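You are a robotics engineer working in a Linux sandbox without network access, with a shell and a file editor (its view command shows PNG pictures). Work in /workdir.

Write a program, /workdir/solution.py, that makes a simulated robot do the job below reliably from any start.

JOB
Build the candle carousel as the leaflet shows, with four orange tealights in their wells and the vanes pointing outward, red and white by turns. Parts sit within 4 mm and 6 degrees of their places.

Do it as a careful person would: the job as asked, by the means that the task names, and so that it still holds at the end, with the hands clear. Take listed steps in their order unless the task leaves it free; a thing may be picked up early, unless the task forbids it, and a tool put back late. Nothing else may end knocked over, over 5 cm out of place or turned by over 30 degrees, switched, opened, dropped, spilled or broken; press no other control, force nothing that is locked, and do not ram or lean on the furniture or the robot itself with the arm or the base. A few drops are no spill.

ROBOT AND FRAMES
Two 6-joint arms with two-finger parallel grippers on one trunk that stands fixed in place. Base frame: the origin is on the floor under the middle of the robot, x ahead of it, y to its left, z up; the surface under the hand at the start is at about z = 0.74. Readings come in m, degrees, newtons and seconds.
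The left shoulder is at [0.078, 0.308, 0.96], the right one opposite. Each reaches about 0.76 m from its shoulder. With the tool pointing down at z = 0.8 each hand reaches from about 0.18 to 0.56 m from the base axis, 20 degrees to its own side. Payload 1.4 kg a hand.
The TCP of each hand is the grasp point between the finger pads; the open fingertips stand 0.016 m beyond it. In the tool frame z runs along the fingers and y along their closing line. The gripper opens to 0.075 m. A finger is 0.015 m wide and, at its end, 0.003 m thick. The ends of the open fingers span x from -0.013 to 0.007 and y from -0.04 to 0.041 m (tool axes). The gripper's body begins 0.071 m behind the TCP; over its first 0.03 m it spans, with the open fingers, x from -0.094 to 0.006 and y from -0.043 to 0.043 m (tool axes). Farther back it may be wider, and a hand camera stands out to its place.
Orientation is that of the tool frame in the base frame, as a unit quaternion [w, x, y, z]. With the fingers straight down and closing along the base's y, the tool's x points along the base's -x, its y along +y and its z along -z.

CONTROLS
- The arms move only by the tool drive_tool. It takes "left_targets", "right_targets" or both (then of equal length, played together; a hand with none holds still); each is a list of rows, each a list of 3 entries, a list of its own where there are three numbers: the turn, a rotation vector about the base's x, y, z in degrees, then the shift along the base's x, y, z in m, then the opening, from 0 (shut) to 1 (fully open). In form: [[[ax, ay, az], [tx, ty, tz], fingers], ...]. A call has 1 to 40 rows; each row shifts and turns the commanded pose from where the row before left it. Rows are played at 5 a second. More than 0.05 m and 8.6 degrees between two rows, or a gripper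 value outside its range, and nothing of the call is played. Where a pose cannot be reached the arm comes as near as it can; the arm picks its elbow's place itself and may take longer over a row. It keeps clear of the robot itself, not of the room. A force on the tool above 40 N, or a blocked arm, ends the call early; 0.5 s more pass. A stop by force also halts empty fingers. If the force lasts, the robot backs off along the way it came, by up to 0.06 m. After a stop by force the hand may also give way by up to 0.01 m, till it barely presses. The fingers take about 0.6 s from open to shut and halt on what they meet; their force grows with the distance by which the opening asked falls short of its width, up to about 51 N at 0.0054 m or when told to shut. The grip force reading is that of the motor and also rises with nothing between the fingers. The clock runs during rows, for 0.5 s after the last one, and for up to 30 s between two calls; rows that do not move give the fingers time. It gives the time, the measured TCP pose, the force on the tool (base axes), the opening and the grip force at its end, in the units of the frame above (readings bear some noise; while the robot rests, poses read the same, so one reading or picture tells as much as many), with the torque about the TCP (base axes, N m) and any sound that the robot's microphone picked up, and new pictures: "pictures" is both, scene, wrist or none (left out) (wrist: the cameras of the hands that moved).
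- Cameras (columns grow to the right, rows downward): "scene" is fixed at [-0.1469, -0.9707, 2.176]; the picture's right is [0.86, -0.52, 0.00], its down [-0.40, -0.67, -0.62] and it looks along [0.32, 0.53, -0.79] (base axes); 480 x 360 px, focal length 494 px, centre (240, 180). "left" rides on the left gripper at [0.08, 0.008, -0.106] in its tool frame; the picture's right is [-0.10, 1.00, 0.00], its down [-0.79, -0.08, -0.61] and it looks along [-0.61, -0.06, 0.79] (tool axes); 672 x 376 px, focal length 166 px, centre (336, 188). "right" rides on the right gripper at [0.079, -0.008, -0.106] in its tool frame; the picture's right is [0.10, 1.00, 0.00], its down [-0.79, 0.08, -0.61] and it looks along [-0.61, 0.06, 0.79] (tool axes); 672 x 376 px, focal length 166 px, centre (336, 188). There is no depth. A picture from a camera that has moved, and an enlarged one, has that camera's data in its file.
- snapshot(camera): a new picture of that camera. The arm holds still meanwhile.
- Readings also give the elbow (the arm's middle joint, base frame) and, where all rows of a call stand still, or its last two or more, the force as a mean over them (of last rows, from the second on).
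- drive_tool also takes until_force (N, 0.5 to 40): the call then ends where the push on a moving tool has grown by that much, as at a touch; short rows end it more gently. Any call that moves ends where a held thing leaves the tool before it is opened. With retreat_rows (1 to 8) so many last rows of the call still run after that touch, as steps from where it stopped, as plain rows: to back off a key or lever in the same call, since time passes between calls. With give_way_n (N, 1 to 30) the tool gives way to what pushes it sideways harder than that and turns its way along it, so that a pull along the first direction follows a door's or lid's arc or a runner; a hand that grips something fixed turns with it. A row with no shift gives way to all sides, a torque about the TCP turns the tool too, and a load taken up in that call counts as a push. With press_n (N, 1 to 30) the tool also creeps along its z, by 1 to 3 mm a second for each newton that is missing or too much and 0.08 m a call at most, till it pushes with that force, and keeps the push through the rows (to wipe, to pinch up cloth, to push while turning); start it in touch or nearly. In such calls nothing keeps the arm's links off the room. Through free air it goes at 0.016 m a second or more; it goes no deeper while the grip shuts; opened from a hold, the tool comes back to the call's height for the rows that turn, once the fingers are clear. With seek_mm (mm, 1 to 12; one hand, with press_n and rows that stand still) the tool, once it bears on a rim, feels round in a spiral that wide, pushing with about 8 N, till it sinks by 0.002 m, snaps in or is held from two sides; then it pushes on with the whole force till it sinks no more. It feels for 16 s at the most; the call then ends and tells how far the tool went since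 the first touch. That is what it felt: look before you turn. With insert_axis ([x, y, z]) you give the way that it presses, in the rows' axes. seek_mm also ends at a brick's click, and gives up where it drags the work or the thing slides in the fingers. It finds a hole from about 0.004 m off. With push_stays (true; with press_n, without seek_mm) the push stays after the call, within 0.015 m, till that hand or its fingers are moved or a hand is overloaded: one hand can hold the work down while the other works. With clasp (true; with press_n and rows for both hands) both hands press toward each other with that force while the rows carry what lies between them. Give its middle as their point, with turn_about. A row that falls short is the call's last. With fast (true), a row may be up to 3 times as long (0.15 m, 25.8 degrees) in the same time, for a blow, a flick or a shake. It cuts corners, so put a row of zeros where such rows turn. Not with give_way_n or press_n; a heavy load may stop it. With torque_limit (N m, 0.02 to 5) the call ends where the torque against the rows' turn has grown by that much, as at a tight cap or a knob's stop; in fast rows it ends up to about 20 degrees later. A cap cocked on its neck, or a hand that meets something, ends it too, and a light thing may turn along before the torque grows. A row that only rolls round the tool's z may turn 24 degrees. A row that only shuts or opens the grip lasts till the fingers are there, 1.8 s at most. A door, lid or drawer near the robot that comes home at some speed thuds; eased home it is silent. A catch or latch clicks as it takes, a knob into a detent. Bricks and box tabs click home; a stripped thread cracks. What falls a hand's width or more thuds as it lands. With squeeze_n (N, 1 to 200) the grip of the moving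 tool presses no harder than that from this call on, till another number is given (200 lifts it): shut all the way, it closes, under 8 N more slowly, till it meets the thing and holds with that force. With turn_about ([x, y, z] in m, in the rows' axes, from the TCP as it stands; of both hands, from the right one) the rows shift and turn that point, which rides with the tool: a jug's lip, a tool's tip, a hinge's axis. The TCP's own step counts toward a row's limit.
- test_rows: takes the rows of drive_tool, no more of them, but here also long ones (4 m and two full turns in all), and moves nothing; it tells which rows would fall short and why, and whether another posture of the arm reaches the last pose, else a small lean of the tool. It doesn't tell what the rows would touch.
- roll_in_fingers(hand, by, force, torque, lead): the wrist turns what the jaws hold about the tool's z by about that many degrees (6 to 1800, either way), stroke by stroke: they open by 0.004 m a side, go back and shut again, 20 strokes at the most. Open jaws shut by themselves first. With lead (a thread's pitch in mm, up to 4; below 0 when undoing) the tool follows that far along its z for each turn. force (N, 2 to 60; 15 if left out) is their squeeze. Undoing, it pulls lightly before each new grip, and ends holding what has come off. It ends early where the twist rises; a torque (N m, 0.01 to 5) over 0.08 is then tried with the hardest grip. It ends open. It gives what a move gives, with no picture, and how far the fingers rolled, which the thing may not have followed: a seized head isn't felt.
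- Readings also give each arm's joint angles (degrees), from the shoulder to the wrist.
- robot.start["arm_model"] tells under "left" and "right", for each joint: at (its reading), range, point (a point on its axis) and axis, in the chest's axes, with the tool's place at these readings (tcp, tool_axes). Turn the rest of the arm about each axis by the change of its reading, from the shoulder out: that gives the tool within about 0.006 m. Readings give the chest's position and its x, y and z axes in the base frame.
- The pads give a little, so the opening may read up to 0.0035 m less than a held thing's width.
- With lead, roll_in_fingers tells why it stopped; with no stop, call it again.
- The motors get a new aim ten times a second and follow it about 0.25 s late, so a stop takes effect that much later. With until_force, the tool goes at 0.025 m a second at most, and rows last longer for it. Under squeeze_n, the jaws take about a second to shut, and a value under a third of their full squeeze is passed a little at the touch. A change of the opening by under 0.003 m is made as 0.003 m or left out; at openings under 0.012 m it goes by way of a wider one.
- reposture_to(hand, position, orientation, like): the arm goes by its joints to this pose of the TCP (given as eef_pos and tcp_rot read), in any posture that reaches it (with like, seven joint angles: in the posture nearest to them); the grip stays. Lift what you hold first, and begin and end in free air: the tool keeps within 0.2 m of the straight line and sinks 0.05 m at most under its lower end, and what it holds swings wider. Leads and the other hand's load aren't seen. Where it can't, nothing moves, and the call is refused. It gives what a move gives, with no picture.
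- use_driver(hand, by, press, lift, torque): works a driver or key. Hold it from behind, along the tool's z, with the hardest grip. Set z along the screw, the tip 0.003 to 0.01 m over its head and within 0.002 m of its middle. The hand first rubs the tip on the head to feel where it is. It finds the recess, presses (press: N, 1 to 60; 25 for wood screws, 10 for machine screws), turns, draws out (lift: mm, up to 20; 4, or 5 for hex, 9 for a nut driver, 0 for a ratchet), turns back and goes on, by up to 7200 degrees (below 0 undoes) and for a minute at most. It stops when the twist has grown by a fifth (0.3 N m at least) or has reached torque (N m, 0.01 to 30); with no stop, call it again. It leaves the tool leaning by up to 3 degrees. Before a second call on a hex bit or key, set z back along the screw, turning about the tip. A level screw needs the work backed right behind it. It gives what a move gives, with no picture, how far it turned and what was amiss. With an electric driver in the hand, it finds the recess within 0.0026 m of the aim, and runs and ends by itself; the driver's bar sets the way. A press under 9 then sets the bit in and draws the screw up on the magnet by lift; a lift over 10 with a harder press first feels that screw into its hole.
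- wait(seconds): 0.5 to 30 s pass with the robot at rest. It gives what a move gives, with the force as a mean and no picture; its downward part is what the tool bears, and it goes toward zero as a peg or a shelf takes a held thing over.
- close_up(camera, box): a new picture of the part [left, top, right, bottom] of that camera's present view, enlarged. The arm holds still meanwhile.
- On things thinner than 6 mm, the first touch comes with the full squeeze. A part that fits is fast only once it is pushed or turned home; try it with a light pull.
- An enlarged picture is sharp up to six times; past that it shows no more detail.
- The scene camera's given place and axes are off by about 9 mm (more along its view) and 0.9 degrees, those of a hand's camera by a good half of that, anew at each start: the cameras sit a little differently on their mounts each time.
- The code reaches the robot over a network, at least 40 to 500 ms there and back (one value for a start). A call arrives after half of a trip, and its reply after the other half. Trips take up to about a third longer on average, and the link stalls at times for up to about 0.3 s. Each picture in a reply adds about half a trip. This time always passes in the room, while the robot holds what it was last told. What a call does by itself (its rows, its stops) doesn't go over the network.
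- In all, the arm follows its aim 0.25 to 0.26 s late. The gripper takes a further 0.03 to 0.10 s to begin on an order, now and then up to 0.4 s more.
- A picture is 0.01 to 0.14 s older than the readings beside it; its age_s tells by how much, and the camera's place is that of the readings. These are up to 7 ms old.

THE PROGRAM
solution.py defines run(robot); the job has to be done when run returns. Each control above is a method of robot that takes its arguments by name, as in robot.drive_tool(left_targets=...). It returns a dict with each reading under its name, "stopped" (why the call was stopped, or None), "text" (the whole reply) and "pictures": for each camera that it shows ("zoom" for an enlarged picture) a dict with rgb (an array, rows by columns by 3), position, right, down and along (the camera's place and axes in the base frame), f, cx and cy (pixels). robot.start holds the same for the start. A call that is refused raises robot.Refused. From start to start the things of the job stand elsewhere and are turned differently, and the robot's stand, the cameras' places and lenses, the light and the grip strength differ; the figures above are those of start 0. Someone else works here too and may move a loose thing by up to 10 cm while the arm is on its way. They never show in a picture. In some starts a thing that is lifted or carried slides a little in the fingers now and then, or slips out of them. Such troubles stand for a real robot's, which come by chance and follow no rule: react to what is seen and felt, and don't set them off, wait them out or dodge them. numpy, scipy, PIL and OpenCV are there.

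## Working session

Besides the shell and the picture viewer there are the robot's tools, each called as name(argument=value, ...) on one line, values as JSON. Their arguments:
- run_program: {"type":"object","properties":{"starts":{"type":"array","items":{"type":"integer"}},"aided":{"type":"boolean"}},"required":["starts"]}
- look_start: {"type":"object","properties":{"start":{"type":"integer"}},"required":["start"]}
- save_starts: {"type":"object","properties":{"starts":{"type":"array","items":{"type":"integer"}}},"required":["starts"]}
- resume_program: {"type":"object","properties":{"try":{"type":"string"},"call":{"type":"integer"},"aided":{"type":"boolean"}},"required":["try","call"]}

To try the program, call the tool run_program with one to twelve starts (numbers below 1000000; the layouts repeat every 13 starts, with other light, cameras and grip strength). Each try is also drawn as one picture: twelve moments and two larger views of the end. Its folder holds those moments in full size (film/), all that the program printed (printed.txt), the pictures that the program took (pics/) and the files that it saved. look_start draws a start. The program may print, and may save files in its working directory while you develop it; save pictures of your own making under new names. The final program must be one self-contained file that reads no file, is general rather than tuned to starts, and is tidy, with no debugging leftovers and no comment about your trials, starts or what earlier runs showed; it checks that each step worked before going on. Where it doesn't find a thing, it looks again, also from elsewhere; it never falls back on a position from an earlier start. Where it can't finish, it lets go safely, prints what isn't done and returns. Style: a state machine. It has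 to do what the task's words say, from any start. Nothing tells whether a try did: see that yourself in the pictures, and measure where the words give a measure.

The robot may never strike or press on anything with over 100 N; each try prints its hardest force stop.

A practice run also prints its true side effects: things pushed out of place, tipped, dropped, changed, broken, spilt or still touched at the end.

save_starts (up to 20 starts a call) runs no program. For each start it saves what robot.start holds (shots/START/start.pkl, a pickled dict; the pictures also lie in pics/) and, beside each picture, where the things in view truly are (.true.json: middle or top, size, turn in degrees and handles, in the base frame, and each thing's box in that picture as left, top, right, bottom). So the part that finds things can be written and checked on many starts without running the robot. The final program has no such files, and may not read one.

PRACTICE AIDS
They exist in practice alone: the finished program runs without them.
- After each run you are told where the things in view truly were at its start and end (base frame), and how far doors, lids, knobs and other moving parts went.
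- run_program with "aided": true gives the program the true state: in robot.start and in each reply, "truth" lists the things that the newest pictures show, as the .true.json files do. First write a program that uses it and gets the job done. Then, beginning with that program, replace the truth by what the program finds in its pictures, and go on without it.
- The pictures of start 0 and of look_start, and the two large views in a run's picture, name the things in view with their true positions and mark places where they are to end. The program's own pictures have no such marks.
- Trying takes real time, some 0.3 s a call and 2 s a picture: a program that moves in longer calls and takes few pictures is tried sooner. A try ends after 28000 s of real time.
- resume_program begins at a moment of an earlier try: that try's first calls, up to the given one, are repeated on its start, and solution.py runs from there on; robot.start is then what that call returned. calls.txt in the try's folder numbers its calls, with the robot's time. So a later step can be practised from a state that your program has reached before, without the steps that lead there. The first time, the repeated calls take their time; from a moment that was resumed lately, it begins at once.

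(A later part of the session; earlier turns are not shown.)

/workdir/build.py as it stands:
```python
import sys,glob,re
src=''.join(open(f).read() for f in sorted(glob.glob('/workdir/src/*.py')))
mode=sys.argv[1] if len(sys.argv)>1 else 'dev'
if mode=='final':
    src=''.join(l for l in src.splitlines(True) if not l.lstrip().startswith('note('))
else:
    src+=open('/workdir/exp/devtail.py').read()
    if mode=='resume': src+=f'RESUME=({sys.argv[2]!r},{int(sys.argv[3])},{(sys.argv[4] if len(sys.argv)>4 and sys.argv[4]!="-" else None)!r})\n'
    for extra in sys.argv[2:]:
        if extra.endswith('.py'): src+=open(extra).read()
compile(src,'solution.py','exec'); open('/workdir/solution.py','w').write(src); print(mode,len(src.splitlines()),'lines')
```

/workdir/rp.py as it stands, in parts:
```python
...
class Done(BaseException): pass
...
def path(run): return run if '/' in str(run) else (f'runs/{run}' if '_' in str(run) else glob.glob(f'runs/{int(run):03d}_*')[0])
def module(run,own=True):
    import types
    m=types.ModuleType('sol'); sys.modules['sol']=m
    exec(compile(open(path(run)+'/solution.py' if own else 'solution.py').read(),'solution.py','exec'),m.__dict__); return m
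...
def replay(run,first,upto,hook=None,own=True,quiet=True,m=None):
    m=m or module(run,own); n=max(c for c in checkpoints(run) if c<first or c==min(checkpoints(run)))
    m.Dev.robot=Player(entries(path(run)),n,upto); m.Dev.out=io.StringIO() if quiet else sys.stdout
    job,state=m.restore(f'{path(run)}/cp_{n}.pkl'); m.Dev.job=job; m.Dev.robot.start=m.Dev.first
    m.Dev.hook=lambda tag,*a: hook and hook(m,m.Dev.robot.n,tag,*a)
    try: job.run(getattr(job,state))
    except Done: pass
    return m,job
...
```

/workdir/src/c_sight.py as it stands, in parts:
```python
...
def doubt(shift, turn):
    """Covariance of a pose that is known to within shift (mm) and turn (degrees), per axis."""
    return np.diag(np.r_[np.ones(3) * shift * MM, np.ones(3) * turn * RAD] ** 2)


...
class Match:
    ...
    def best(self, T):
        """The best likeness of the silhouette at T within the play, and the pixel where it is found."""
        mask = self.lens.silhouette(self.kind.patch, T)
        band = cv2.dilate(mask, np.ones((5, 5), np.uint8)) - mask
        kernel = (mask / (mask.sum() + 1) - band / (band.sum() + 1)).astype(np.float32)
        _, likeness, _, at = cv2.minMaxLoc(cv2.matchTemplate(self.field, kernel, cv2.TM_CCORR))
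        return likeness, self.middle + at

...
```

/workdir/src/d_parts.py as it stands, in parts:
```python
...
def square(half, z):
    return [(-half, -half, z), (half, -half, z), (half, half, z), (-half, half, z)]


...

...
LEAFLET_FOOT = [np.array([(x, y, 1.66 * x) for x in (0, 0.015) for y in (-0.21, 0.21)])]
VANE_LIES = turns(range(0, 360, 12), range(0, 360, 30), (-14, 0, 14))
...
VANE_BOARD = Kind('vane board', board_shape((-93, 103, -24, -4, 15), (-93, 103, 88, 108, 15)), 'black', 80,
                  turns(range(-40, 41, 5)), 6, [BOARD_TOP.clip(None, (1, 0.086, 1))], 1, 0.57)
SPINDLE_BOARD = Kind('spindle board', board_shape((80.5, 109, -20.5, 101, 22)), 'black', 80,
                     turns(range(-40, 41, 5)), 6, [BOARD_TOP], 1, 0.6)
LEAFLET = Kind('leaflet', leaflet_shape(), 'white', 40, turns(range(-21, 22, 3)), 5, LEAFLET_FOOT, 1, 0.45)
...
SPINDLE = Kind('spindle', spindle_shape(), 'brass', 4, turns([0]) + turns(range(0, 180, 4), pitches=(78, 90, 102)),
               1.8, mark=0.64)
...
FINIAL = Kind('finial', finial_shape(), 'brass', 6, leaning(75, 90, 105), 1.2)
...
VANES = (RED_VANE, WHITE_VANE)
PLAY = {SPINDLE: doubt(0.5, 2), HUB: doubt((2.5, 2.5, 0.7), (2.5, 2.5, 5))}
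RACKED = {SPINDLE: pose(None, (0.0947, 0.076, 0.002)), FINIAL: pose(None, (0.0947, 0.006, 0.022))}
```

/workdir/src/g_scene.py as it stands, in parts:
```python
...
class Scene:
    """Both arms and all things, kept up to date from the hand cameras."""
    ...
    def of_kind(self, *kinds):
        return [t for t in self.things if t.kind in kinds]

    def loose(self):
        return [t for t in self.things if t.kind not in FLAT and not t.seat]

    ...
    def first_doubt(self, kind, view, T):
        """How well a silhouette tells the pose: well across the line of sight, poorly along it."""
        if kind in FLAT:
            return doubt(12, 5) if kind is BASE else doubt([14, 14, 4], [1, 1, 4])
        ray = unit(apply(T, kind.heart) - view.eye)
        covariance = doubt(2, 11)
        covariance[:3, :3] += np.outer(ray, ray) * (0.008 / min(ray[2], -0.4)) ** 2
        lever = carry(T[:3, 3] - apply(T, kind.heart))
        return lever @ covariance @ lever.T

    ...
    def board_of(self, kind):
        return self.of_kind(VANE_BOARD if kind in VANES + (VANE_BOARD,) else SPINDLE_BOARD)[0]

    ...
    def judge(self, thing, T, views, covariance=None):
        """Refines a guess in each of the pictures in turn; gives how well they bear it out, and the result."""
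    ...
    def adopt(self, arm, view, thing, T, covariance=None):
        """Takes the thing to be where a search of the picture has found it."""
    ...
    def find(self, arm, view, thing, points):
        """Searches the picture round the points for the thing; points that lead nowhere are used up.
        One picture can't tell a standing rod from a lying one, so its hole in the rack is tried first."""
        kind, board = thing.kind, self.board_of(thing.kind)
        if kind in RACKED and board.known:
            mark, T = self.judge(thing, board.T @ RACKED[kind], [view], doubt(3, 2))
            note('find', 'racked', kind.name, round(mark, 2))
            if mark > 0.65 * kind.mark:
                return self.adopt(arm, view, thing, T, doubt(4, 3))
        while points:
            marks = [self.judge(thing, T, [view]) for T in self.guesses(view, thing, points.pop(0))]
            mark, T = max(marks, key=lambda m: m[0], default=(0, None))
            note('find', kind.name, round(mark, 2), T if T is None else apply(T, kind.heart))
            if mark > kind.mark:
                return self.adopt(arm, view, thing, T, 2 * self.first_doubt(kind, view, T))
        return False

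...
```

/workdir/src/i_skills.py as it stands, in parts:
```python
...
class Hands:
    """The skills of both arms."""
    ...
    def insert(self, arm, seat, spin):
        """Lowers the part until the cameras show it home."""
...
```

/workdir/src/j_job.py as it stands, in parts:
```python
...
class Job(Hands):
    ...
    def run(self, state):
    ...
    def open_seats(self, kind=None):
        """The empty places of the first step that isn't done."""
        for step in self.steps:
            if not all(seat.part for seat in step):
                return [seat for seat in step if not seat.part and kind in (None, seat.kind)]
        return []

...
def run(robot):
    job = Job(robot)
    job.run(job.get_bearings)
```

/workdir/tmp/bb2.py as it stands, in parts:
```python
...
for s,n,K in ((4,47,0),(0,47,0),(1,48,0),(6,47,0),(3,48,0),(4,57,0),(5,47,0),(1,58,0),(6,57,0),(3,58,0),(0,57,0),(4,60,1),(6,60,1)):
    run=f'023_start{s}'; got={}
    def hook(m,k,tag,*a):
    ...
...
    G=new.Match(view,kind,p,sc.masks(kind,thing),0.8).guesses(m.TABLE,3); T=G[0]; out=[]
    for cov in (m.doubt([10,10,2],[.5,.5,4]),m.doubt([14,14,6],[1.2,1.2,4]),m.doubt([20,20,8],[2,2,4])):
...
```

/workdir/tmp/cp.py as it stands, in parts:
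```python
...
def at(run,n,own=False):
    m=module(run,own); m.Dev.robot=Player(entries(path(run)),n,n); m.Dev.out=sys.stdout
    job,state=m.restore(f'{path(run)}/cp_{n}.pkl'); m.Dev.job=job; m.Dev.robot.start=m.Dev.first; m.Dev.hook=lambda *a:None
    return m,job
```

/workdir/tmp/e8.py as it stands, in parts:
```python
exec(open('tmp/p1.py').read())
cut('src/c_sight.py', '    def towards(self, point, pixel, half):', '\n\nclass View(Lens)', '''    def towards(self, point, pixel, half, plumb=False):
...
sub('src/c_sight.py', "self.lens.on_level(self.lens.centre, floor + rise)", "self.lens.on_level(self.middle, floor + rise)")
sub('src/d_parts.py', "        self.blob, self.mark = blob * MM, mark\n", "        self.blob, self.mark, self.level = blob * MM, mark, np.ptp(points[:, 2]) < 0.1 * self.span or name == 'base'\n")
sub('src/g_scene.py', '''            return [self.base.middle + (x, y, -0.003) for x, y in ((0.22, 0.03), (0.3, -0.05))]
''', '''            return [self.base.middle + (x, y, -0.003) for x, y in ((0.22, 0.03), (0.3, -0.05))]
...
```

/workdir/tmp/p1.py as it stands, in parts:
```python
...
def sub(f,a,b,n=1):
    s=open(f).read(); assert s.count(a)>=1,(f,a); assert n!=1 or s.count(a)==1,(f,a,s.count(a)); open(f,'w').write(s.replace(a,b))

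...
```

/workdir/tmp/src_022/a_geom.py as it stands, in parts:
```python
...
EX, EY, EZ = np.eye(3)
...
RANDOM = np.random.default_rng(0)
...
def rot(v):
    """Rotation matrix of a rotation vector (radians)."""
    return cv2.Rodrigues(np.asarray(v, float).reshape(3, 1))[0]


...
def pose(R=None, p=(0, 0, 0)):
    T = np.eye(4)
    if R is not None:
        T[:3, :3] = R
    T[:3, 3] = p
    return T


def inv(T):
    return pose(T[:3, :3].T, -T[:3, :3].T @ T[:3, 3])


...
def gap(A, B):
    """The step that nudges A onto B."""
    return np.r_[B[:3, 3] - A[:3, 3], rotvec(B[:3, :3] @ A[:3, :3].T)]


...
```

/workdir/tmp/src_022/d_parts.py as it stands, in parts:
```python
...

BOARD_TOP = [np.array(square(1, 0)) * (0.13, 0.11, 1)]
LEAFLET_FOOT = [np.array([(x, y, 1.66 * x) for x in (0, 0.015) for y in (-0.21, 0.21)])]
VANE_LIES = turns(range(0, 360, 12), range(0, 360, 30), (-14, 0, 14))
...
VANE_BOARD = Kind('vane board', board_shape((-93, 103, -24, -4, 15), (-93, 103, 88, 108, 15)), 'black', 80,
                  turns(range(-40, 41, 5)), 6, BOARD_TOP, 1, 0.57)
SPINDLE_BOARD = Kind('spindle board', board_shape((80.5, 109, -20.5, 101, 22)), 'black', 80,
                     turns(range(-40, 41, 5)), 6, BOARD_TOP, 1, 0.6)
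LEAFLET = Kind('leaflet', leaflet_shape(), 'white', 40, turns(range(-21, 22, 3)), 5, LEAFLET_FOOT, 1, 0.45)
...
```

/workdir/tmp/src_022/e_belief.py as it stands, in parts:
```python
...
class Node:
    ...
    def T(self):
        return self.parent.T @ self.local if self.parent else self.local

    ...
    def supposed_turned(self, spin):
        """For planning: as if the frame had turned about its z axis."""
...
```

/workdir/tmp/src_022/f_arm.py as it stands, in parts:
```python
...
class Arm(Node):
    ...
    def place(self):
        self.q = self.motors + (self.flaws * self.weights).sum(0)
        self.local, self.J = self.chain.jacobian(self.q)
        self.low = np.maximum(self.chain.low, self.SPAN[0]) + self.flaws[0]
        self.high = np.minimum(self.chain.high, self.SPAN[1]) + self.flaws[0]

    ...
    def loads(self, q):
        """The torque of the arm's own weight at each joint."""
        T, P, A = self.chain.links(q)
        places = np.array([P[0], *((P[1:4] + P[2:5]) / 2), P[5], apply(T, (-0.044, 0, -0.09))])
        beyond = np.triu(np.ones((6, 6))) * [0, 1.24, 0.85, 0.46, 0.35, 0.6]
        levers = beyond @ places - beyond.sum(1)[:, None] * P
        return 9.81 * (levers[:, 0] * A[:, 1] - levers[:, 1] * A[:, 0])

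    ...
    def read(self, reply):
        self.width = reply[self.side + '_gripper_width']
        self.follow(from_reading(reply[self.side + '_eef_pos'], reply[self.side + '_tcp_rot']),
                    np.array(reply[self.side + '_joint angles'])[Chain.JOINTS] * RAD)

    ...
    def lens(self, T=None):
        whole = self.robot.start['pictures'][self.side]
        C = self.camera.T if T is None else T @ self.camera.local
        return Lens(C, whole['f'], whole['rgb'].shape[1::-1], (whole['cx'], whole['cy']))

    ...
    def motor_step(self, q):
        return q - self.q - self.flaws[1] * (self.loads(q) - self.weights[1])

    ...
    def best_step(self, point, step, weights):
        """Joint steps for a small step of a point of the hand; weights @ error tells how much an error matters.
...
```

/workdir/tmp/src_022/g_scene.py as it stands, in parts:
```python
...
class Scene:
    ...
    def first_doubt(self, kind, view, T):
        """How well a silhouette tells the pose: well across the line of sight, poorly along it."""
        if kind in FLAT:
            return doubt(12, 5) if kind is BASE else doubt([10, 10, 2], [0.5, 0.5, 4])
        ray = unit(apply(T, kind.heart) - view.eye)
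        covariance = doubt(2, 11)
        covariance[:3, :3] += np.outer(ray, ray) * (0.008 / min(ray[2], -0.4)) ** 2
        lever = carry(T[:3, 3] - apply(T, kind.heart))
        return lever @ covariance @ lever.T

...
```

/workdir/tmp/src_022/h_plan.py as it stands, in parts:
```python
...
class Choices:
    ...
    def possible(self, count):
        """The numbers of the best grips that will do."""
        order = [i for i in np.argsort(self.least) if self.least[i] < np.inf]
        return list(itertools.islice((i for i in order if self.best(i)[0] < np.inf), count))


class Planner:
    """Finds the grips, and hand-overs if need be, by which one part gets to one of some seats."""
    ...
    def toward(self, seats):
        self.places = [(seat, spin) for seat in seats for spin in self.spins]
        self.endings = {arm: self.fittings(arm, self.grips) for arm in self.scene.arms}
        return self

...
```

```bash
cd /workdir && cat > tmp/e9.py <<'EOF'
exec(open('tmp/p1.py').read())
sub('src/d_parts.py', "BOARD_TOP = [np.array(square(1, 0)) * (0.13, 0.11, 1)]\n", "BOARD_TOP = np.array(square(1, 0)) * (0.13, 0.11, 1)\n")
sub('src/d_parts.py', "6, BOARD_TOP, 1, 0.57)", "6, [BOARD_TOP.clip(None, (1, 0.086, 1))], 1, 0.57)")
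sub('src/d_parts.py', "6, BOARD_TOP, 1, 0.6)", "6, [BOARD_TOP], 1, 0.6)")
sub('src/g_scene.py', "doubt([10, 10, 2], [0.5, 0.5, 4])", "doubt([14, 14, 4], [1, 1, 4])")
EOF
./py tmp/e9.py && ./py build.py dev && sed -i 's/^    G=new.Match/    kind.patch=[new.VANE_BOARD,new.SPINDLE_BOARD][K].patch; kind.heart=[new.VANE_BOARD,new.SPINDLE_BOARD][K].heart\n    G=new.Match/' tmp/bb2.py && ./py tmp/bb2.py | cut -c1-90
cat > tmp/dry.py <<'EOF'
"""Dry run: the state machine from a checkpoint, with perfect arms and no vision."""
import sys,time; sys.path.insert(0,'/workdir'); sys.path.insert(0,'/workdir/tmp')
from cp import *
import io
def dry(run,n=None,verbose=False,seed=None,state='choose',prep=None):
    if n is None:
        n=int([l.split()[0] for l in open(path(run)+'/notes.txt') if 'state CHOOSE' in l][0])
    m,job=at(run,n); sc=job.scene; log=[]; moves=[0]
    if seed is not None: m.RANDOM.bit_generator.state=np.random.default_rng(seed).bit_generator.state
    def note(tag,*a):
        if tag=='plan': log.append(f'{a[0][:5]}:d{a[1]},c{a[2]},t{a[3]}')
        if tag=='setback': log.append(f'!!{a[0]}')
        if tag=='fork': log.append(f'fork{a[2]}')
        if verbose and tag=='state': print(a[1].__name__,round(time.process_time()))
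    m.note=note
    def goto(a,q):
        for _ in range(2):
            a.motors=a.motors+a.motor_step(q); a.weights[1]=a.loads(a.motors); a.place()
    def move(a,p,pace=0): goto(a,p[-1]); moves[0]+=1
    def nudge(a,point,step,w):
        dq=a.best_step(point,step,w)
        if dq.any(): goto(a,a.q+dq)
        return bool(dq.any())
    def fingers(a,w,squeeze=0): a.width=w if w else a.want
    class V(m.Lens):
        pass
    def look(a,pts,border=0): return a.lens()
    A=m.Arm; A.move=move; A.nudge=nudge; A.relax=lambda a:None; A.fingers=fingers; A.look=look
    take=m.Hands.take
    def take2(s,arm,part,grip): arm.want=grip.width-0.001; take(s,arm,part,grip)
    m.Hands.take=take2
    m.Scene.measure=lambda *a,**k:True; m.Scene.track=lambda *a,**k:True; m.Scene.scan=lambda *a,**k:None
    m.Scene.guesses=lambda *a:[]; m.Scene.judge=lambda s,t,T,v,c=None:(1.0,T); m.likeness=lambda *a:0.0
    let=m.Hands.let_go
    def let2(s,arm,host=None):
        p=arm.held; let(s,arm,host)
        if host: p.local=job.seat.local@job.spin
    m.Hands.let_go=let2
    if prep: prep(m,job)
    t=time.process_time(); job.run(getattr(job,state))
    print(run,' '.join(log),'| moves',moves[0],'cpu',round(time.process_time()-t))
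if __name__=='__main__':
    for r in sys.argv[1:]: dry(r)
EOF
timeout 550 ./py tmp/dry.py 023_start0 023_start1 023_start3 023_start5 023_start6
```

```text
dev 2515 lines
4 47 2 ['0.64 0.63', '0.63 0.64', '0.64 0.64'] multi 0.64 [ 2.  2. -4.] [-0.  0.  1.]
0 47 3 ['0.66 0.65', '0.66 0.66', '0.66 0.66'] multi 0.66 [ 1.  2. -0.] [-0.01  0.    1.  
1 48 3 ['0.55 0.55', '0.54 0.54', '0.54 0.54'] multi 0.54 [-0. -2.  1.] [ 0.   -0.01  1.  
6 47 3 ['0.69 0.69', '0.69 0.69', '0.69 0.69'] multi 0.70 [-1. -1. -1.] [ 0.   -0.01  1.  
3 48 3 ['0.63 0.63', '0.63 0.63', '0.63 0.63'] multi 0.63 [ 0.  5. -1.] [-0.01 -0.01  1.  
4 57 3 ['0.66 0.66', '0.66 0.66', '0.66 0.64'] multi 0.66 [ 5. -2. -1.] [ 0.01 -0.01  1.  
5 47 3 ['0.69 0.69', '0.69 0.69', '0.69 0.69'] multi 0.69 [-0. -3. -1.] [-0. -0.  1.]
1 58 3 ['0.61 0.61', '0.61 0.61', '0.61 0.61'] multi 0.61 [ 1. -5.  1.] [-0.  0.  1.]
6 57 3 ['0.71 0.71', '0.71 0.71', '0.71 0.70'] multi 0.71 [3. 2. 1.] [0.01 0.   1.  ]
3 58 3 ['0.66 0.67', '0.67 0.67', '0.67 0.67'] multi 0.67 [-1.  0. -1.] [ 0. -0.  1.]
0 57 3 ['0.66 0.66', '0.67 0.67', '0.67 0.67'] multi 0.67 [-2.  0.  0.] [0. 0. 1.]
4 60 3 ['0.84 0.84', '0.84 0.84', '0.84 0.84'] multi 0.84 [ 5.  1. -0.] [-0.   -0.01  1.  
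6 60 3 ['0.74 0.74', '0.75 0.74', '0.75 0.74'] multi 0.74 [ 4. -1.  1.] [-0.  0.  1.]
The carousel is built.
023_start0 teali:d0,c1.51,t0 teali:d0,c0.5,t0 teali:d0,c0.02,t0 teali:d0,c1.3,t0 spind:d0,c0.13,t0 tree:d0,c0.51,t0 hub:d0,c0.17,t0 white:d0,c0.87,t0 red v:d0,c1.21,t0 white:d0,c1.03,t0 red v:d0,c0.71,t0 red v:d0,c0.72,t60 fork60 red v:d0,c0.83,t0 white:d0,c2.26,t-90 fork-90 white:d0,c2.4,t0 finia:d0,c0.23,t0 | moves 155 cpu 16
The carousel is built.
023_start1 teali:d0,c1.17,t0 teali:d0,c0.44,t0 teali:d0,c1.32,t0 teali:d0,c0.06,t0 spind:d0,c0.1,t0 tree:d0,c0.59,t0 hub:d0,c0.14,t0 white:d0,c0.92,t0 red v:d0,c1.33,t0 red v:d0,c1.48,t0 white:d0,c1.75,t0 red v:d0,c1.65,t0 white:d2,c4.39,t0 finia:d0,c0.15,t0 | moves 156 cpu 21
Not in place: red vane, finial (no grip is found for the red vane).
023_start3 teali:d0,c0.92,t0 teali:d0,c0.09,t0 teali:d0,c0.02,t0 teali:d0,c0.02,t0 spind:d0,c0.1,t0 tree:d0,c0.34,t0 hub:d0,c0.65,t0 white:d0,c1.37,t0 red v:d0,c0.85,t0 white:d0,c0.66,t30 fork30 white:d0,c0.75,t0 white:d2,c4.67,t30 fork30 white:d2,c4.44,t0 red v:d0,c3.23,t0 !!no grip is found for the red vane !!no grip is found for the red vane !!no grip is found for the red vane !!no grip is found for the red vane !!no grip is found for the red vane !!no grip is found for the red vane !!no grip is found for the red vane !!no grip is found for the red vane !!no grip is found for the red vane !!no grip is found for the red vane !!no grip is found for the red vane !!no grip is found for the red vane !!no grip is found for the red vane !!no grip is found for the red vane !!no grip is found for the red vane | moves 195 cpu 26
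Not in place: red vane, finial (no grip is found for the red vane).
023_start5 teali:d0,c0.21,t0 teali:d0,c1.83,t0 teali:d0,c0.02,t0 teali:d0,c0.02,t0 spind:d0,c0.02,t0 tree:d1,c4.49,t0 hub:d0,c0.05,t0 white:d0,c1.9,t0 red v:d0,c2.53,t-30 fork-30 red v:d0,c2.68,t0 red v:d1,c3.38,t0 white:d2,c5.54,t0 white:d2,c3.07,t0 !!no grip is found for the red vane !!no grip is found for the red vane !!no grip is found for the red vane !!no grip is found for the red vane !!no grip is found for the red vane !!no grip is found for the red vane !!no grip is found for the red vane !!no grip is found for the red vane !!no grip is found for the red vane !!no grip is found for the red vane !!no grip is found for the red vane !!no grip is found for the red vane !!no grip is found for the red vane !!no grip is found for the red vane !!no grip is found for the red vane | moves 209 cpu 31
The carousel is built.
023_start6 teali:d0,c0.05,t0 teali:d0,c0.29,t0 teali:d0,c0.02,t0 teali:d0,c0.45,t0 spind:d0,c0.03,t0 tree:d0,c0.23,t0 hub:d0,c0.29,t0 red v:d0,c1.46,t0 red v:d0,c1.71,t0 red v:d0,c0.91,t0 white:d0,c1.04,t0 white:d0,c1.45,t30 fork30 white:d0,c2.28,t0 white:d1,c2.02,t0 finia:d0,c0.03,t0 | moves 157 cpu 27
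```

```bash
cd /workdir && sed -i 's/6, \[BOARD_TOP.clip(None, (1, 0.086, 1))\], 1, 0.57)/6, [BOARD_TOP.clip(None, (1, 0.086, 1))], 1, 0.52)/' src/d_parts.py && ./py build.py dev && sed -i 's/^    print(run,/    dry.m,dry.job=m,job\n    log=[k if len(g)==1 else f"{k} x{len(g)}" for k,g in ((k,list(g)) for k,g in __import__("itertools").groupby(log))]\n    print(run,/' tmp/dry.py && cat > tmp/d2.py <<'EOF'
import sys; sys.path.insert(0,'/workdir/tmp')
from dry import *
for r in sys.argv[1:]:
    dry(r); m,job=dry.m,dry.job; sc=job.scene
    print('hub',job.hub.T[:3,3], 'open',[(round(np.degrees(np.arctan2(s.T[1,0],s.T[0,0])))) for s in job.open_seats()])
    for p in sc.loose():
        if p.kind in m.VANES:
            print(p.kind.name,p.middle,'x',p.T[:3,0],'z',p.T[:3,2])
            pl=m.Planner(sc,p)
            for arm in sc.arms:
                c=pl.starts[arm]; poss=c.possible(200)
                print(' ',arm.side,'reach',np.isfinite(c.least).sum(),'free',len(poss),[(round(c.best(i)[0],1),(pl.grips[i].G[:3,3]*1e3).round().tolist(),pl.grips[i].G[:3,2].round(1).tolist(),pl.grips[i].good) for i in poss[:4]])
            for t in range(0,360,30):
                with job.hub.supposed_turned(t*m.RAD):
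                    pl.toward(job.open_seats(p.kind)); print(t,[len(pl.endings[a].possible(50)) for a in sc.arms],end='; ')
            print()
EOF
./py tmp/d2.py 023_start3 023_start5 | cut -c1-400 | grep -v "^023\|^Not"
```

```text
dev 2515 lines
hub [0.53 0.08 0.91] open [138]
red vane [ 0.51 -0.19  0.76] x [-0.11 -0.98  0.18] z [0.02 0.18 0.98]
  left reach 25 free 0 []
  right reach 35 free 0 []
0 [6, 0]; 30 [7, 0]; 60 [4, 2]; 90 [0, 2]; 120 [0, 2]; 150 [0, 0]; 180 [2, 0]; 210 [2, 0]; 240 [0, 0]; 270 [0, 0]; 300 [0, 0]; 330 [4, 0]; 
hub [0.48 0.02 0.91] open [-158]
red vane [ 0.55 -0.18  0.77] x [-0.1  -0.95  0.3 ] z [0.29 0.25 0.92]
  left reach 8 free 0 []
  right reach 19 free 0 []
0 [4, 4]; 30 [0, 4]; 60 [0, 4]; 90 [2, 0]; 120 [2, 0]; 150 [2, 0]; 180 [0, 0]; 210 [0, 0]; 240 [4, 0]; 270 [7, 0]; 300 [8, 0]; 330 [8, 4]; 
```

```bash
cd /workdir && cat > tmp/e10.py <<'EOF'
exec(open('tmp/p1.py').read())
sub('src/d_parts.py', "RACKED = {SPINDLE: pose(None, (0.0947, 0.076, 0.002)), FINIAL: pose(None, (0.0947, 0.006, 0.022))}",
'''RACKED = {SPINDLE: [pose(None, (0.0947, 0.076, 0.002))], FINIAL: [pose(None, (0.0947, 0.006, 0.022))],
          **dict.fromkeys(VANES, [pose(rot(-EZ * math.pi / 2), (x, y, 0.015)) for x in (-0.075, 0.005, 0.085) for y in (-0.014, 0.098)])}''')
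sub('src/g_scene.py', '''        One picture can't tell a standing rod from a lying one, so its hole in the rack is tried first."""
        kind, board = thing.kind, self.board_of(thing.kind)
        if kind in RACKED and board.known:
            mark, T = self.judge(thing, board.T @ RACKED[kind], [view], doubt(3, 2))
            note('find', 'racked', kind.name, round(mark, 2))
            if mark > 0.65 * kind.mark:
                return self.adopt(arm, view, thing, T, doubt(4, 3))
''', '''        One picture tells poorly how a thing leans, so the free holes of its rack are tried first."""
        kind, board = thing.kind, self.board_of(thing.kind)
        for T in [board.T @ place for place in RACKED.get(kind, []) if board.known]:
            if not any(t.known and np.linalg.norm(t.T[:3, 3] - T[:3, 3]) < 0.015 for t in self.loose()):
                mark, T = self.judge(thing, T, [view], doubt(3, 2))
                note('find', 'racked', kind.name, round(mark, 2))
                if mark > kind.mark * (1 if kind in VANES else 0.65):
                    return self.adopt(arm, view, thing, T, doubt(4, 3))
''')
EOF
./py tmp/e10.py && ./py build.py dev && cat > tmp/bb3.py <<'EOF'
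import sys; sys.path.insert(0,'/workdir')
from rp import *
new=module('023_start0',False)
for s in (0,3,5,6):
    run=f'023_start{s}'
    n=[int(l.split()[0]) for l in open(path(run)+'/notes.txt') if 'find red vane' in l][0]; got={}
    def hook(m,k,tag,*a):
        if k==n and tag=='find' and 'vane' in a[0] and 'board' not in a[0] and not got:
            got['view']=sys._getframe(3).f_locals['view']; raise Done()
    m,job=replay(run,n,n,hook); sc=job.scene; view=got['view']; board=sc.of_kind(m.VANE_BOARD)[0]
    for kind in m.VANES:
        th=sc.of_kind(kind)[0]
        for P in new.RACKED[new.RED_VANE]:
            mark,T=sc.judge(th,board.T@P,[view],m.doubt(3,2))
            print(s,kind.name[:3],'%.2f'%mark,(m.gap(P,m.inv(board.T)@T)/np.repeat([m.MM,m.RAD],3)).round(1) if mark>0.6 else '',end='; ')
        print()
EOF
./py tmp/bb3.py
```

```text
dev 2517 lines
0 red 0.00 ; 0 red 0.22 ; 0 red 0.91 [-0.3 -0.9 -0.1  0.3 -0.3 -1. ]; 0 red 0.00 ; 0 red 0.00 ; 0 red 0.30 ; 
0 whi 0.00 ; 0 whi 0.00 ; 0 whi 0.00 ; 0 whi 0.92 [-1.  -1.5  1.8  0.5 -0.2 -1. ]; 0 whi 0.88 [-0.6 -1.1  1.2  0.7 -0.3 -1.2]; 0 whi 0.00 ; 
3 red 0.00 ; 3 red 0.00 ; 3 red 0.92 [-0.7 -0.4  0.5  0.4 -0.2 -1. ]; 3 red 0.00 ; 3 red 0.00 ; 3 red 0.89 [-0.7 -0.9  1.2  0.7 -0.5 -1.2]; 
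3 whi 0.94 [-1.1 -0.3  0.7  0.7  0.2 -0.6]; 3 whi 0.00 ; 3 whi 0.00 ; 3 whi 0.25 ; 3 whi 0.91 [-0.8 -0.4  1.5  0.7 -0.4 -1.5]; 3 whi 0.00 ; 
5 red 0.00 ; 5 red 0.00 ; 5 red 0.91 [-1.3 -0.4 -0.2  1.   0.9 -0.1]; 5 red 0.00 ; 5 red 0.00 ; 5 red 0.90 [-1.2  0.2  1.6 -0.1 -0.  -0.8]; 
5 whi 0.00 ; 5 whi 0.01 ; 5 whi 0.00 ; 5 whi 0.93 [-1.6  0.2  2.1  0.2  0.6 -0.2]; 5 whi 0.89 [-0.7  0.1  0.6  0.6  0.3 -0.6]; 5 whi 0.00 ; 
6 red 0.00 ; 6 red 0.00 ; 6 red 0.89 [-1.1 -1.3  1.   0.3 -0.5 -1.3]; 6 red 0.00 ; 6 red 0.25 ; 6 red 0.00 ; 
6 whi 0.00 ; 6 whi 0.00 ; 6 whi 0.00 ; 6 whi 0.91 [-1.4 -1.9  1.9  0.9 -0.5 -0.8]; 6 whi 0.75 [-1.4 -1.5  1.8  1.1 -0.7 -1.5]; 6 whi 0.00 ; 
```

```bash
cd /workdir && sed -i 's/for x in (-0.075, 0.005, 0.085)/for x in (-0.076, 0.004, 0.084)/' src/d_parts.py && ./py build.py dev
```

```text
dev 2517 lines
```

run_program(starts=[0,4,7,8,10], aided=true)

```text
start 0: the program ran to its end; ended at 3430 s after 1538 calls; force stops 1, the hardest at 41 N; side effects: cr vane3 on the floor; picture: runs/024_start0/film.png
truly, at the start (base frame, m): carousel base middle [0.471, -0.081, 0.753], turned -163.0 degrees; spindle middle [0.581, 0.295, 0.826], turned -88.0 degrees; wooden tree middle [0.393, 0.147, 0.787], turned 177.0 degrees; vane hub middle [0.504, 0.146, 0.764], turned 6.0 degrees; finial middle [0.583, 0.225, 0.786], turned -88.0 degrees; orange tealight middle [0.347, 0.252, 0.753], turned 85.0 degrees; orange tealight middle [0.413, 0.207, 0.756], turned 8.0 degrees; orange tealight middle [0.472, 0.322, 0.756], turned -46.0 degrees; orange tealight middle [0.535, 0.232, 0.756], turned -134.0 degrees; red vane middle [0.364, -0.262, 0.756], turned 18.0 degrees; white vane middle [0.467, -0.268, 0.765], turned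 -92.0 degrees; red vane middle [0.464, -0.38, 0.765], turned -92.0 degrees; white vane middle [0.309, -0.376, 0.751], turned 139.0 degrees; red vane middle [0.556, -0.3, 0.752], turned 175.0 degrees; white vane middle [0.544, -0.383, 0.765], turned -92.0 degrees; vane board middle [0.461, -0.326, 0.752], turned -92.0 degrees
truly, at the end (base frame, m): carousel base middle [0.454, -0.064, 0.753], turned -162.0 degrees; spindle middle [0.453, -0.063, 0.821], turned -138.0 degrees; wooden tree middle [0.453, -0.064, 0.804], turned 138.0 degrees; vane hub middle [0.452, -0.061, 0.894], turned -32.0 degrees; finial middle [0.585, 0.228, 0.786], turned -87.0 degrees; orange tealight middle [0.421, -0.127, 0.767], turned -18.0 degrees; orange tealight middle [0.516, -0.096, 0.767], turned -23.0 degrees; orange tealight middle [0.485, -0.001, 0.767], turned -83.0 degrees; orange tealight middle [0.39, -0.033, 0.767], turned -177.0 degrees; red vane middle [0.453, 0.001, 0.905], turned 88.0 degrees; white vane middle [0.399, -0.028, 0.906], turned 148.0 degrees; red vane middle [0.397, -0.089, 0.911], turned -152.0 degrees; white vane middle [0.07, -0.302, 0.007], turned -15.0 degrees; red vane middle [0.557, -0.299, 0.752], turned 175.0 degrees; white vane middle [0.505, -0.031, 0.909], turned 28.0 degrees; vane board middle [0.462, -0.325, 0.752], turned -92.0 degrees
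SETBACK 281 the spindle is not where it was
SETBACK 289 the spindle is not where it was
SETBACK 297 the spindle is not where it was
SETBACK 372 the spindle does not go in
SETBACK 383 the place for the spindle is not where it was
SETBACK 459 the left arm was stopped: stopped in row 9 (left hand): the held thing left the tool; the commanded pose is now the measured one
SETBACK 765 the right arm cannot reach
SETBACK 840 the red vane does not go in
SETBACK 954 the fingers missed the white vane
SETBACK 956 the right arm was stopped: stopped in row 6 (right hand): the force on the tool passed its limit at 41 N (the readings are from after the stop); the commanded pose is now the measured one
SETBACK 964 the white vane is not where it was
SETBACK 1010 no grip is found for the red vane
SETBACK 1059 no grip is found for the red vane
SETBACK 1107 no grip is found for the red vane
SETBACK 1153 no grip is found for the red vane
SETBACK 1201 no grip is found for the red vane
SETBACK 1250 no grip is found for the red vane
SETBACK 1296 no grip is found for the red vane
SETBACK 1345 no grip is found for the red vane
SETBACK 1393 no grip is found for the red vane
SETBACK 1440 no grip is found for the red vane
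SETBACK 1488 no grip is found for the red vane
SETBACK 1537 no grip is found for the red vane
Not in place: red vane, white vane, finial (no grip is found for the red vane).

start 4: the program ran to its end; ended at 1870 s after 958 calls; force stops 0; side effects: none; picture: runs/024_start4/film.png
truly, at the start (base frame, m): carousel base middle [0.475, 0.121, 0.753], turned 96.0 degrees; spindle middle [0.555, 0.483, 0.826], turned -90.0 degrees; wooden tree middle [0.335, 0.206, 0.758], turned -11.0 degrees; vane hub middle [0.606, 0.328, 0.761], turned -158.0 degrees; finial middle [0.554, 0.413, 0.786], turned -90.0 degrees; orange tealight middle [0.37, 0.508, 0.756], turned 99.0 degrees; orange tealight middle [0.321, 0.426, 0.754], turned -23.0 degrees; orange tealight middle [0.487, 0.482, 0.756], turned -13.0 degrees; orange tealight middle [0.41, 0.401, 0.756], turned -120.0 degrees; red vane middle [0.365, 0.002, 0.753], turned -8.0 degrees; white vane middle [0.464, -0.087, 0.765], turned -90.0 degrees; red vane middle [0.464, -0.199, 0.765], turned -90.0 degrees; white vane middle [0.38, -0.237, 0.752], turned -85.0 degrees; red vane middle [0.612, -0.084, 0.749], turned -109.0 degrees; white vane middle [0.544, -0.199, 0.765], turned -90.0 degrees; spindle board middle [0.46, 0.405, 0.755], turned -90.0 degrees
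truly, at the end (base frame, m): carousel base middle [0.475, 0.121, 0.753], turned 96.0 degrees; spindle middle [0.474, 0.121, 0.821], turned -129.0 degrees; wooden tree middle [0.474, 0.121, 0.804], turned 38.0 degrees; vane hub middle [0.528, 0.125, 0.781], turned -138.0 degrees; finial middle [0.554, 0.413, 0.786], turned -90.0 degrees; orange tealight middle [0.519, 0.177, 0.767], turned 56.0 degrees; orange tealight middle [0.53, 0.076, 0.767], turned -177.0 degrees; orange tealight middle [0.419, 0.165, 0.767], turned -61.0 degrees; orange tealight middle [0.43, 0.067, 0.767], turned -170.0 degrees; red vane middle [0.365, 0.002, 0.753], turned -8.0 degrees; white vane middle [0.483, 0.084, 0.797], turned -138.0 degrees; red vane middle [0.574, 0.166, 0.797], turned 42.0 degrees; white vane middle [0.587, 0.106, 0.797], turned -18.0 degrees; red vane middle [0.612, -0.084, 0.749], turned -109.0 degrees; white vane middle [0.441, -0.114, 0.756], turned 1.0 degrees; spindle board middle [0.46, 0.405, 0.755], turned -90.0 degrees
SETBACK 815 the white vane cannot be lined up with its place
SETBACK 852 the white vane cannot be lined up with its place
SETBACK 898 the white vane cannot be lined up with its place
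SETBACK 906 the white vane had to be laid down
SETBACK 910 the hub is not made out
SETBACK 914 the hub is not made out
SETBACK 920 the hub is not where it was
SETBACK 924 the hub is not made out
SETBACK 928 the hub is not made out
SETBACK 934 the hub is not where it was
SETBACK 938 the hub is not made out
SETBACK 942 the hub is not made out
SETBACK 948 the hub is not where it was
SETBACK 952 the hub is not made out
SETBACK 956 the hub is not made out
Not in place: white vane, red vane, red vane, finial (the hub is not made out).

start 7: the program ran to its end; ended at 3013 s after 1969 calls; force stops 0; side effects: none; picture: runs/024_start7/film.png
truly, at the start (base frame, m): carousel base middle [0.539, 0.006, 0.753], turned -89.0 degrees; spindle middle [0.617, 0.376, 0.826], turned -94.0 degrees; wooden tree middle [0.597, 0.23, 0.787], turned -94.0 degrees; vane hub middle [0.398, 0.179, 0.76], turned 21.0 degrees; finial middle [0.611, 0.307, 0.786], turned -94.0 degrees; orange tealight middle [0.383, 0.383, 0.754], turned 97.0 degrees; orange tealight middle [0.41, 0.31, 0.756], turned -166.0 degrees; orange tealight middle [0.469, 0.375, 0.756], turned -179.0 degrees; orange tealight middle [0.562, 0.311, 0.756], turned 80.0 degrees; red vane middle [0.356, -0.194, 0.747], turned -121.0 degrees; white vane middle [0.514, -0.187, 0.765], turned -90.0 degrees; red vane middle [0.514, -0.299, 0.765], turned -90.0 degrees; white vane middle [0.434, -0.299, 0.765], turned -90.0 degrees; red vane middle [0.641, -0.141, 0.752], turned 69.0 degrees; white vane middle [0.594, -0.299, 0.765], turned -90.0 degrees; vane board middle [0.51, -0.245, 0.752], turned -90.0 degrees
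truly, at the end (base frame, m): carousel base middle [0.539, 0.006, 0.753], turned -89.0 degrees; spindle middle [0.539, 0.006, 0.821], turned -152.0 degrees; wooden tree middle [0.539, 0.006, 0.804], turned -122.0 degrees; vane hub middle [0.54, 0.006, 0.894], turned -106.0 degrees; finial middle [0.54, 0.006, 0.924], turned -134.0 degrees; orange tealight middle [0.587, 0.057, 0.767], turned 126.0 degrees; orange tealight middle [0.589, -0.043, 0.767], turned 154.0 degrees; orange tealight middle [0.489, -0.044, 0.767], turned 136.0 degrees; orange tealight middle [0.488, 0.056, 0.767], turned 52.0 degrees; red vane middle [0.498, 0.051, 0.91], turned 134.0 degrees; white vane middle [0.557, 0.065, 0.91], turned 74.0 degrees; red vane middle [0.6, 0.021, 0.91], turned 14.0 degrees; white vane middle [0.582, -0.038, 0.91], turned -46.0 degrees; red vane middle [0.523, -0.052, 0.91], turned -106.0 degrees; white vane middle [0.48, -0.008, 0.91], turned -166.0 degrees; vane board middle [0.51, -0.245, 0.752], turned -90.0 degrees
SETBACK 263 the spindle is not where it was
SETBACK 371 the left arm was stopped: stopped in row 5 (left hand): the held thing left the tool; the commanded pose is now the measured one
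SETBACK 597 the white vane cannot be lined up with its place
SETBACK 855 the red vane does not go in
SETBACK 1083 the white vane cannot be lined up with its place
SETBACK 1186 the white vane cannot be lined up with its place
SETBACK 1306 the white vane cannot be lined up with its place
SETBACK 1314 the white vane had to be laid down
SETBACK 1478 the white vane cannot be lined up with its place
SETBACK 1596 the white vane cannot be lined up with its place
SETBACK 1704 the white vane cannot be lined up with its place
SETBACK 1712 the white vane had to be laid down
The carousel is built.

start 8: the program ran to its end; ended at 1769 s after 1087 calls; force stops 0; side effects: none; picture: runs/024_start8/film.png
truly, at the start (base frame, m): carousel base middle [0.454, 0.103, 0.753], turned -68.0 degrees; spindle middle [0.555, 0.432, 0.826], turned -90.0 degrees; wooden tree middle [0.641, 0.27, 0.773], turned -177.0 degrees; vane hub middle [0.456, 0.289, 0.764], turned -90.0 degrees; finial middle [0.554, 0.363, 0.786], turned -90.0 degrees; orange tealight middle [0.322, 0.447, 0.754], turned -44.0 degrees; orange tealight middle [0.378, 0.298, 0.756], turned 74.0 degrees; orange tealight middle [0.447, 0.437, 0.756], turned -136.0 degrees; orange tealight middle [0.485, 0.358, 0.756], turned 24.0 degrees; red vane middle [0.341, -0.098, 0.752], turned -77.0 degrees; white vane middle [0.457, -0.122, 0.765], turned -87.0 degrees; red vane middle [0.462, -0.234, 0.765], turned -87.0 degrees; white vane middle [0.382, -0.238, 0.765], turned -87.0 degrees; red vane middle [0.625, -0.119, 0.749], turned -83.0 degrees; white vane middle [0.542, -0.23, 0.765], turned -87.0 degrees; vane board middle [0.456, -0.18, 0.752], turned -87.0 degrees
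truly, at the end (base frame, m): carousel base middle [0.454, 0.103, 0.753], turned -68.0 degrees; spindle middle [0.456, 0.102, 0.821], turned -115.0 degrees; wooden tree middle [0.455, 0.103, 0.804], turned 147.0 degrees; vane hub middle [0.457, 0.102, 0.894], turned -25.0 degrees; finial middle [0.554, 0.363, 0.786], turned -90.0 degrees; orange tealight middle [0.519, 0.075, 0.767], turned 162.0 degrees; orange tealight middle [0.426, 0.039, 0.767], turned 35.0 degrees; orange tealight middle [0.482, 0.168, 0.767], turned -169.0 degrees; orange tealight middle [0.389, 0.132, 0.767], turned -8.0 degrees; red vane middle [0.509, 0.136, 0.908], turned 35.0 degrees; white vane middle [0.514, 0.075, 0.906], turned -25.0 degrees; red vane middle [0.464, 0.04, 0.908], turned -86.0 degrees; white vane middle [0.453, 0.162, 0.912], turned 95.0 degrees; red vane middle [0.625, -0.119, 0.749], turned -83.0 degrees; white vane middle [0.408, 0.066, 0.912], turned -145.0 degrees; spindle board middle [0.46, 0.355, 0.755], turned -90.0 degrees
SETBACK 341 the tree is not where it was
SETBACK 353 the tree is not where it was
SETBACK 361 the tree is not where it was
SETBACK 697 the white vane cannot be lined up with its place
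SETBACK 854 no grip is found for the red vane
SETBACK 977 no grip is found for the red vane
SETBACK 985 no grip is found for the red vane
SETBACK 994 no grip is found for the red vane
SETBACK 1000 no grip is found for the red vane
SETBACK 1009 no grip is found for the red vane
SETBACK 1017 no grip is found for the red vane
SETBACK 1023 no grip is found for the red vane
SETBACK 1031 no grip is found for the red vane
SETBACK 1040 no grip is found for the red vane
SETBACK 1046 no grip is found for the red vane
SETBACK 1055 no grip is found for the red vane
SETBACK 1063 no grip is found for the red vane
SETBACK 1069 no grip is found for the red vane
SETBACK 1077 no grip is found for the red vane
SETBACK 1086 no grip is found for the red vane
Not in place: red vane, finial (no grip is found for the red vane).

start 10: the program ran to its end; ended at 2057 s after 984 calls; force stops 0; side effects: none; picture: runs/024_start10/film.png
truly, at the start (base frame, m): carousel base middle [0.433, 0.073, 0.753], turned 34.0 degrees; spindle middle [0.537, 0.411, 0.826], turned -88.0 degrees; wooden tree middle [0.232, 0.202, 0.758], turned 55.0 degrees; vane hub middle [0.399, 0.254, 0.764], turned 15.0 degrees; finial middle [0.538, 0.342, 0.786], turned -88.0 degrees; orange tealight middle [0.299, 0.369, 0.753], turned -5.0 degrees; orange tealight middle [0.364, 0.348, 0.756], turned 139.0 degrees; orange tealight middle [0.431, 0.419, 0.756], turned 114.0 degrees; orange tealight middle [0.475, 0.349, 0.756], turned -163.0 degrees; red vane middle [0.254, -0.128, 0.746], turned -148.0 degrees; white vane middle [0.411, -0.168, 0.765], turned -92.0 degrees; red vane middle [0.407, -0.28, 0.765], turned -92.0 degrees; white vane middle [0.294, -0.33, 0.75],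 turned -15.0 degrees; red vane middle [0.545, -0.119, 0.747], turned 102.0 degrees; white vane middle [0.487, -0.283, 0.765], turned -92.0 degrees; vane board middle [0.405, -0.226, 0.752], turned -92.0 degrees
truly, at the end (base frame, m): carousel base middle [0.433, 0.073, 0.753], turned 34.0 degrees; spindle middle [0.433, 0.073, 0.821], turned -135.0 degrees; wooden tree middle [0.433, 0.073, 0.804], turned -138.0 degrees; vane hub middle [0.434, 0.073, 0.894], turned -63.0 degrees; finial middle [0.435, 0.073, 0.924], turned -124.0 degrees; orange tealight middle [0.502, 0.06, 0.767], turned -146.0 degrees; orange tealight middle [0.419, 0.004, 0.767], turned 97.0 degrees; orange tealight middle [0.445, 0.143, 0.767], turned 64.0 degrees; orange tealight middle [0.363, 0.087, 0.767], turned 152.0 degrees; red vane middle [0.462, 0.018, 0.909], turned -63.0 degrees; white vane middle [0.401, 0.022, 0.91], turned -123.0 degrees; red vane middle [0.373, 0.076, 0.912], turned 177.0 degrees; white vane middle [0.496, 0.069, 0.908], turned -3.0 degrees; red vane middle [0.468, 0.124, 0.91], turned 57.0 degrees; white vane middle [0.407, 0.128, 0.911], turned 117.0 degrees; vane board middle [0.404, -0.226, 0.752], turned -92.0 degrees
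SETBACK 240 the spindle is not where it was
SETBACK 850 no grip is found for the red vane
The carousel is built.
```

```bash
cd /workdir && cat nt.sh && W=150 ./nt.sh 024_start0 272 306 "nudge|move" | cut -c1-150 | grep -v "measure left \(tealight\|base\)" | head -50
```

```text
#!/bin/bash
# nt.sh run from to [exclude-regex]
awk -v a=$2 -v b=${3:-99999} '($1+0>=a && $1+0<=b) || (/^   / && p) {p=1; print; next} {p=0}' runs/$1/notes.txt | grep -v -E "^[0-9]+ (${4:-move|nudge})" | sed -E 's/ +/ /g; s/\[ /[/g; s/ \]/]/g; s/F None//; s/clock None//' | cut -c1-${W:-210}
272 pushed left tip [-0.93 0.52 -2.53] tilt [1.07 0.83 -0.] sd [0.12 0.11 0.1 0.12 0.13 3.24] q [43.34 44.8 91.1 15.34 83.71 -9.79]  true[408. -48. 77
274 state CHECK tealight clock 457.9 real 369 cpu 23
276 measure right base ok sup 0.99 shown 5.21 sur 0.3 r 0.26 [-0.25 -0.07 0.07 -0.03 -0.03 0.02]
276 measure right tealight ok sup 1.00 shown 0.90 sur 2.4 r 0.20 [4.31 0.86 -2.59 -0.29 0.11 -0.02]
276 seated tealight [0.81 0.24] [-0.7 0.33 0.24 -0.03 0.24 -0.] true[407. -48. 767.] d[10.95 -3.07 0.38] yaw -178.0 tilt 0
276 state CHOOSE tealight  real 370 cpu 23
276 plan spindle 0 0.13 0 left
276 state LOCATE spindle  real 370 cpu 23
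279 inspect spindle 0.59
279 measure left spindle ok sup 0.77 shown 1.34 sur 1.2 r 0.28 [-4.08 1.83 5.2 0.07 0.75 0.12]
281 inspect spindle 0.21
281 setback the spindle is not where it was
281 state RECOVER spindle  real 378 cpu 24
283 state CHOOSE spindle clock 476.2 real 379 cpu 24
285 measure left leaflet ok sup 0.94 shown 1.89 sur 0.2 r 0.46 [0.43 -0.91 0.86 -0.09 -0.08 -0.04]
285 measure left vane board NO sup 0.00 shown 0.00 sur -1.0 r 0.67 [0. 0. 0. 0. 0. 0.]
285 measure left spindle board ok sup 1.00 shown 3.46 sur 3.4 r 0.30 [-0.06 1.04 -0.43 -0.05 -0.04 0.09]
285 find racked spindle 0.68
285 plan spindle 0 0.13 0 left
285 state LOCATE spindle  real 381 cpu 24
287 inspect spindle 0.59
287 measure left spindle ok sup 0.63 shown 1.27 sur 1.2 r 0.27 [-4.89 5.07 4.64 0.31 0.76 2.41]
289 inspect spindle 0.3
289 setback the spindle is not where it was
289 state RECOVER spindle  real 388 cpu 24
291 state CHOOSE spindle clock 492.9 real 390 cpu 24
293 measure left leaflet ok sup 0.92 shown 1.43 sur 0.5 r 0.49 [-0.99 -1.78 0.01 -0.07 0.05 -0.15]
293 measure left vane board NO sup 0.00 shown 0.00 sur -1.0 r 0.79 [0. 0. 0. 0. 0. 0.]
293 measure left spindle board ok sup 0.97 shown 2.82 sur 4.1 r 0.39 [0.84 0.75 -0.62 0.05 -0.1 0.13]
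293 find racked spindle 0.59
293 plan spindle 0 0.14 0 left
293 state LOCATE spindle  real 392 cpu 25
295 inspect spindle 0.6
295 measure left spindle ok sup 0.72 shown 1.32 sur 1.6 r 0.28 [-7.46 1.93 1.23 0.87 3.13 -0.2]
297 inspect spindle 0.3
297 setback the spindle is not where it was
297 state RECOVER spindle  real 400 cpu 25
299 state CHOOSE spindle clock 508.8 real 401 cpu 25
301 measure left leaflet ok sup 0.87 shown 1.05 sur 0.7 r 0.50 [0.05 -1.82 0.93 -0.04 -0.1 -0.18]
301 measure left vane board NO sup 0.00 shown 0.00 sur -1.0 r 0.79 [0. 0. 0. 0. 0. 0.]
301 measure left spindle board ok sup 0.77 shown 2.62 sur 11.2 r 0.35 [2.47 -1.01 0.43 -0.14 -0.28 -0.09]
301 find racked spindle 0.59
301 plan spindle 0 0.14 0 left
301 state LOCATE spindle  real 404 cpu 25
303 inspect spindle 0.75
303 measure left spindle ok sup 0.92 shown 1.25 sur 0.5 r 0.20 [4.33 1.07 -0.76 0.3 -1.21 -0.13]
305 inspect spindle 0.7
305 measure left spindle ok sup 1.00 shown 1.19 sur 3.0 r 0.21 [0.85 -1.34 -1.17 0.11 0.09 -0.03]
305 things 
 spindle [596.54 294.74 823.95] z[0.03 0.03 1.] yaw 2 true[584. 298. 826.] d[12.54 -3.26 -2.05] yaw -88.0 tilt 3
```

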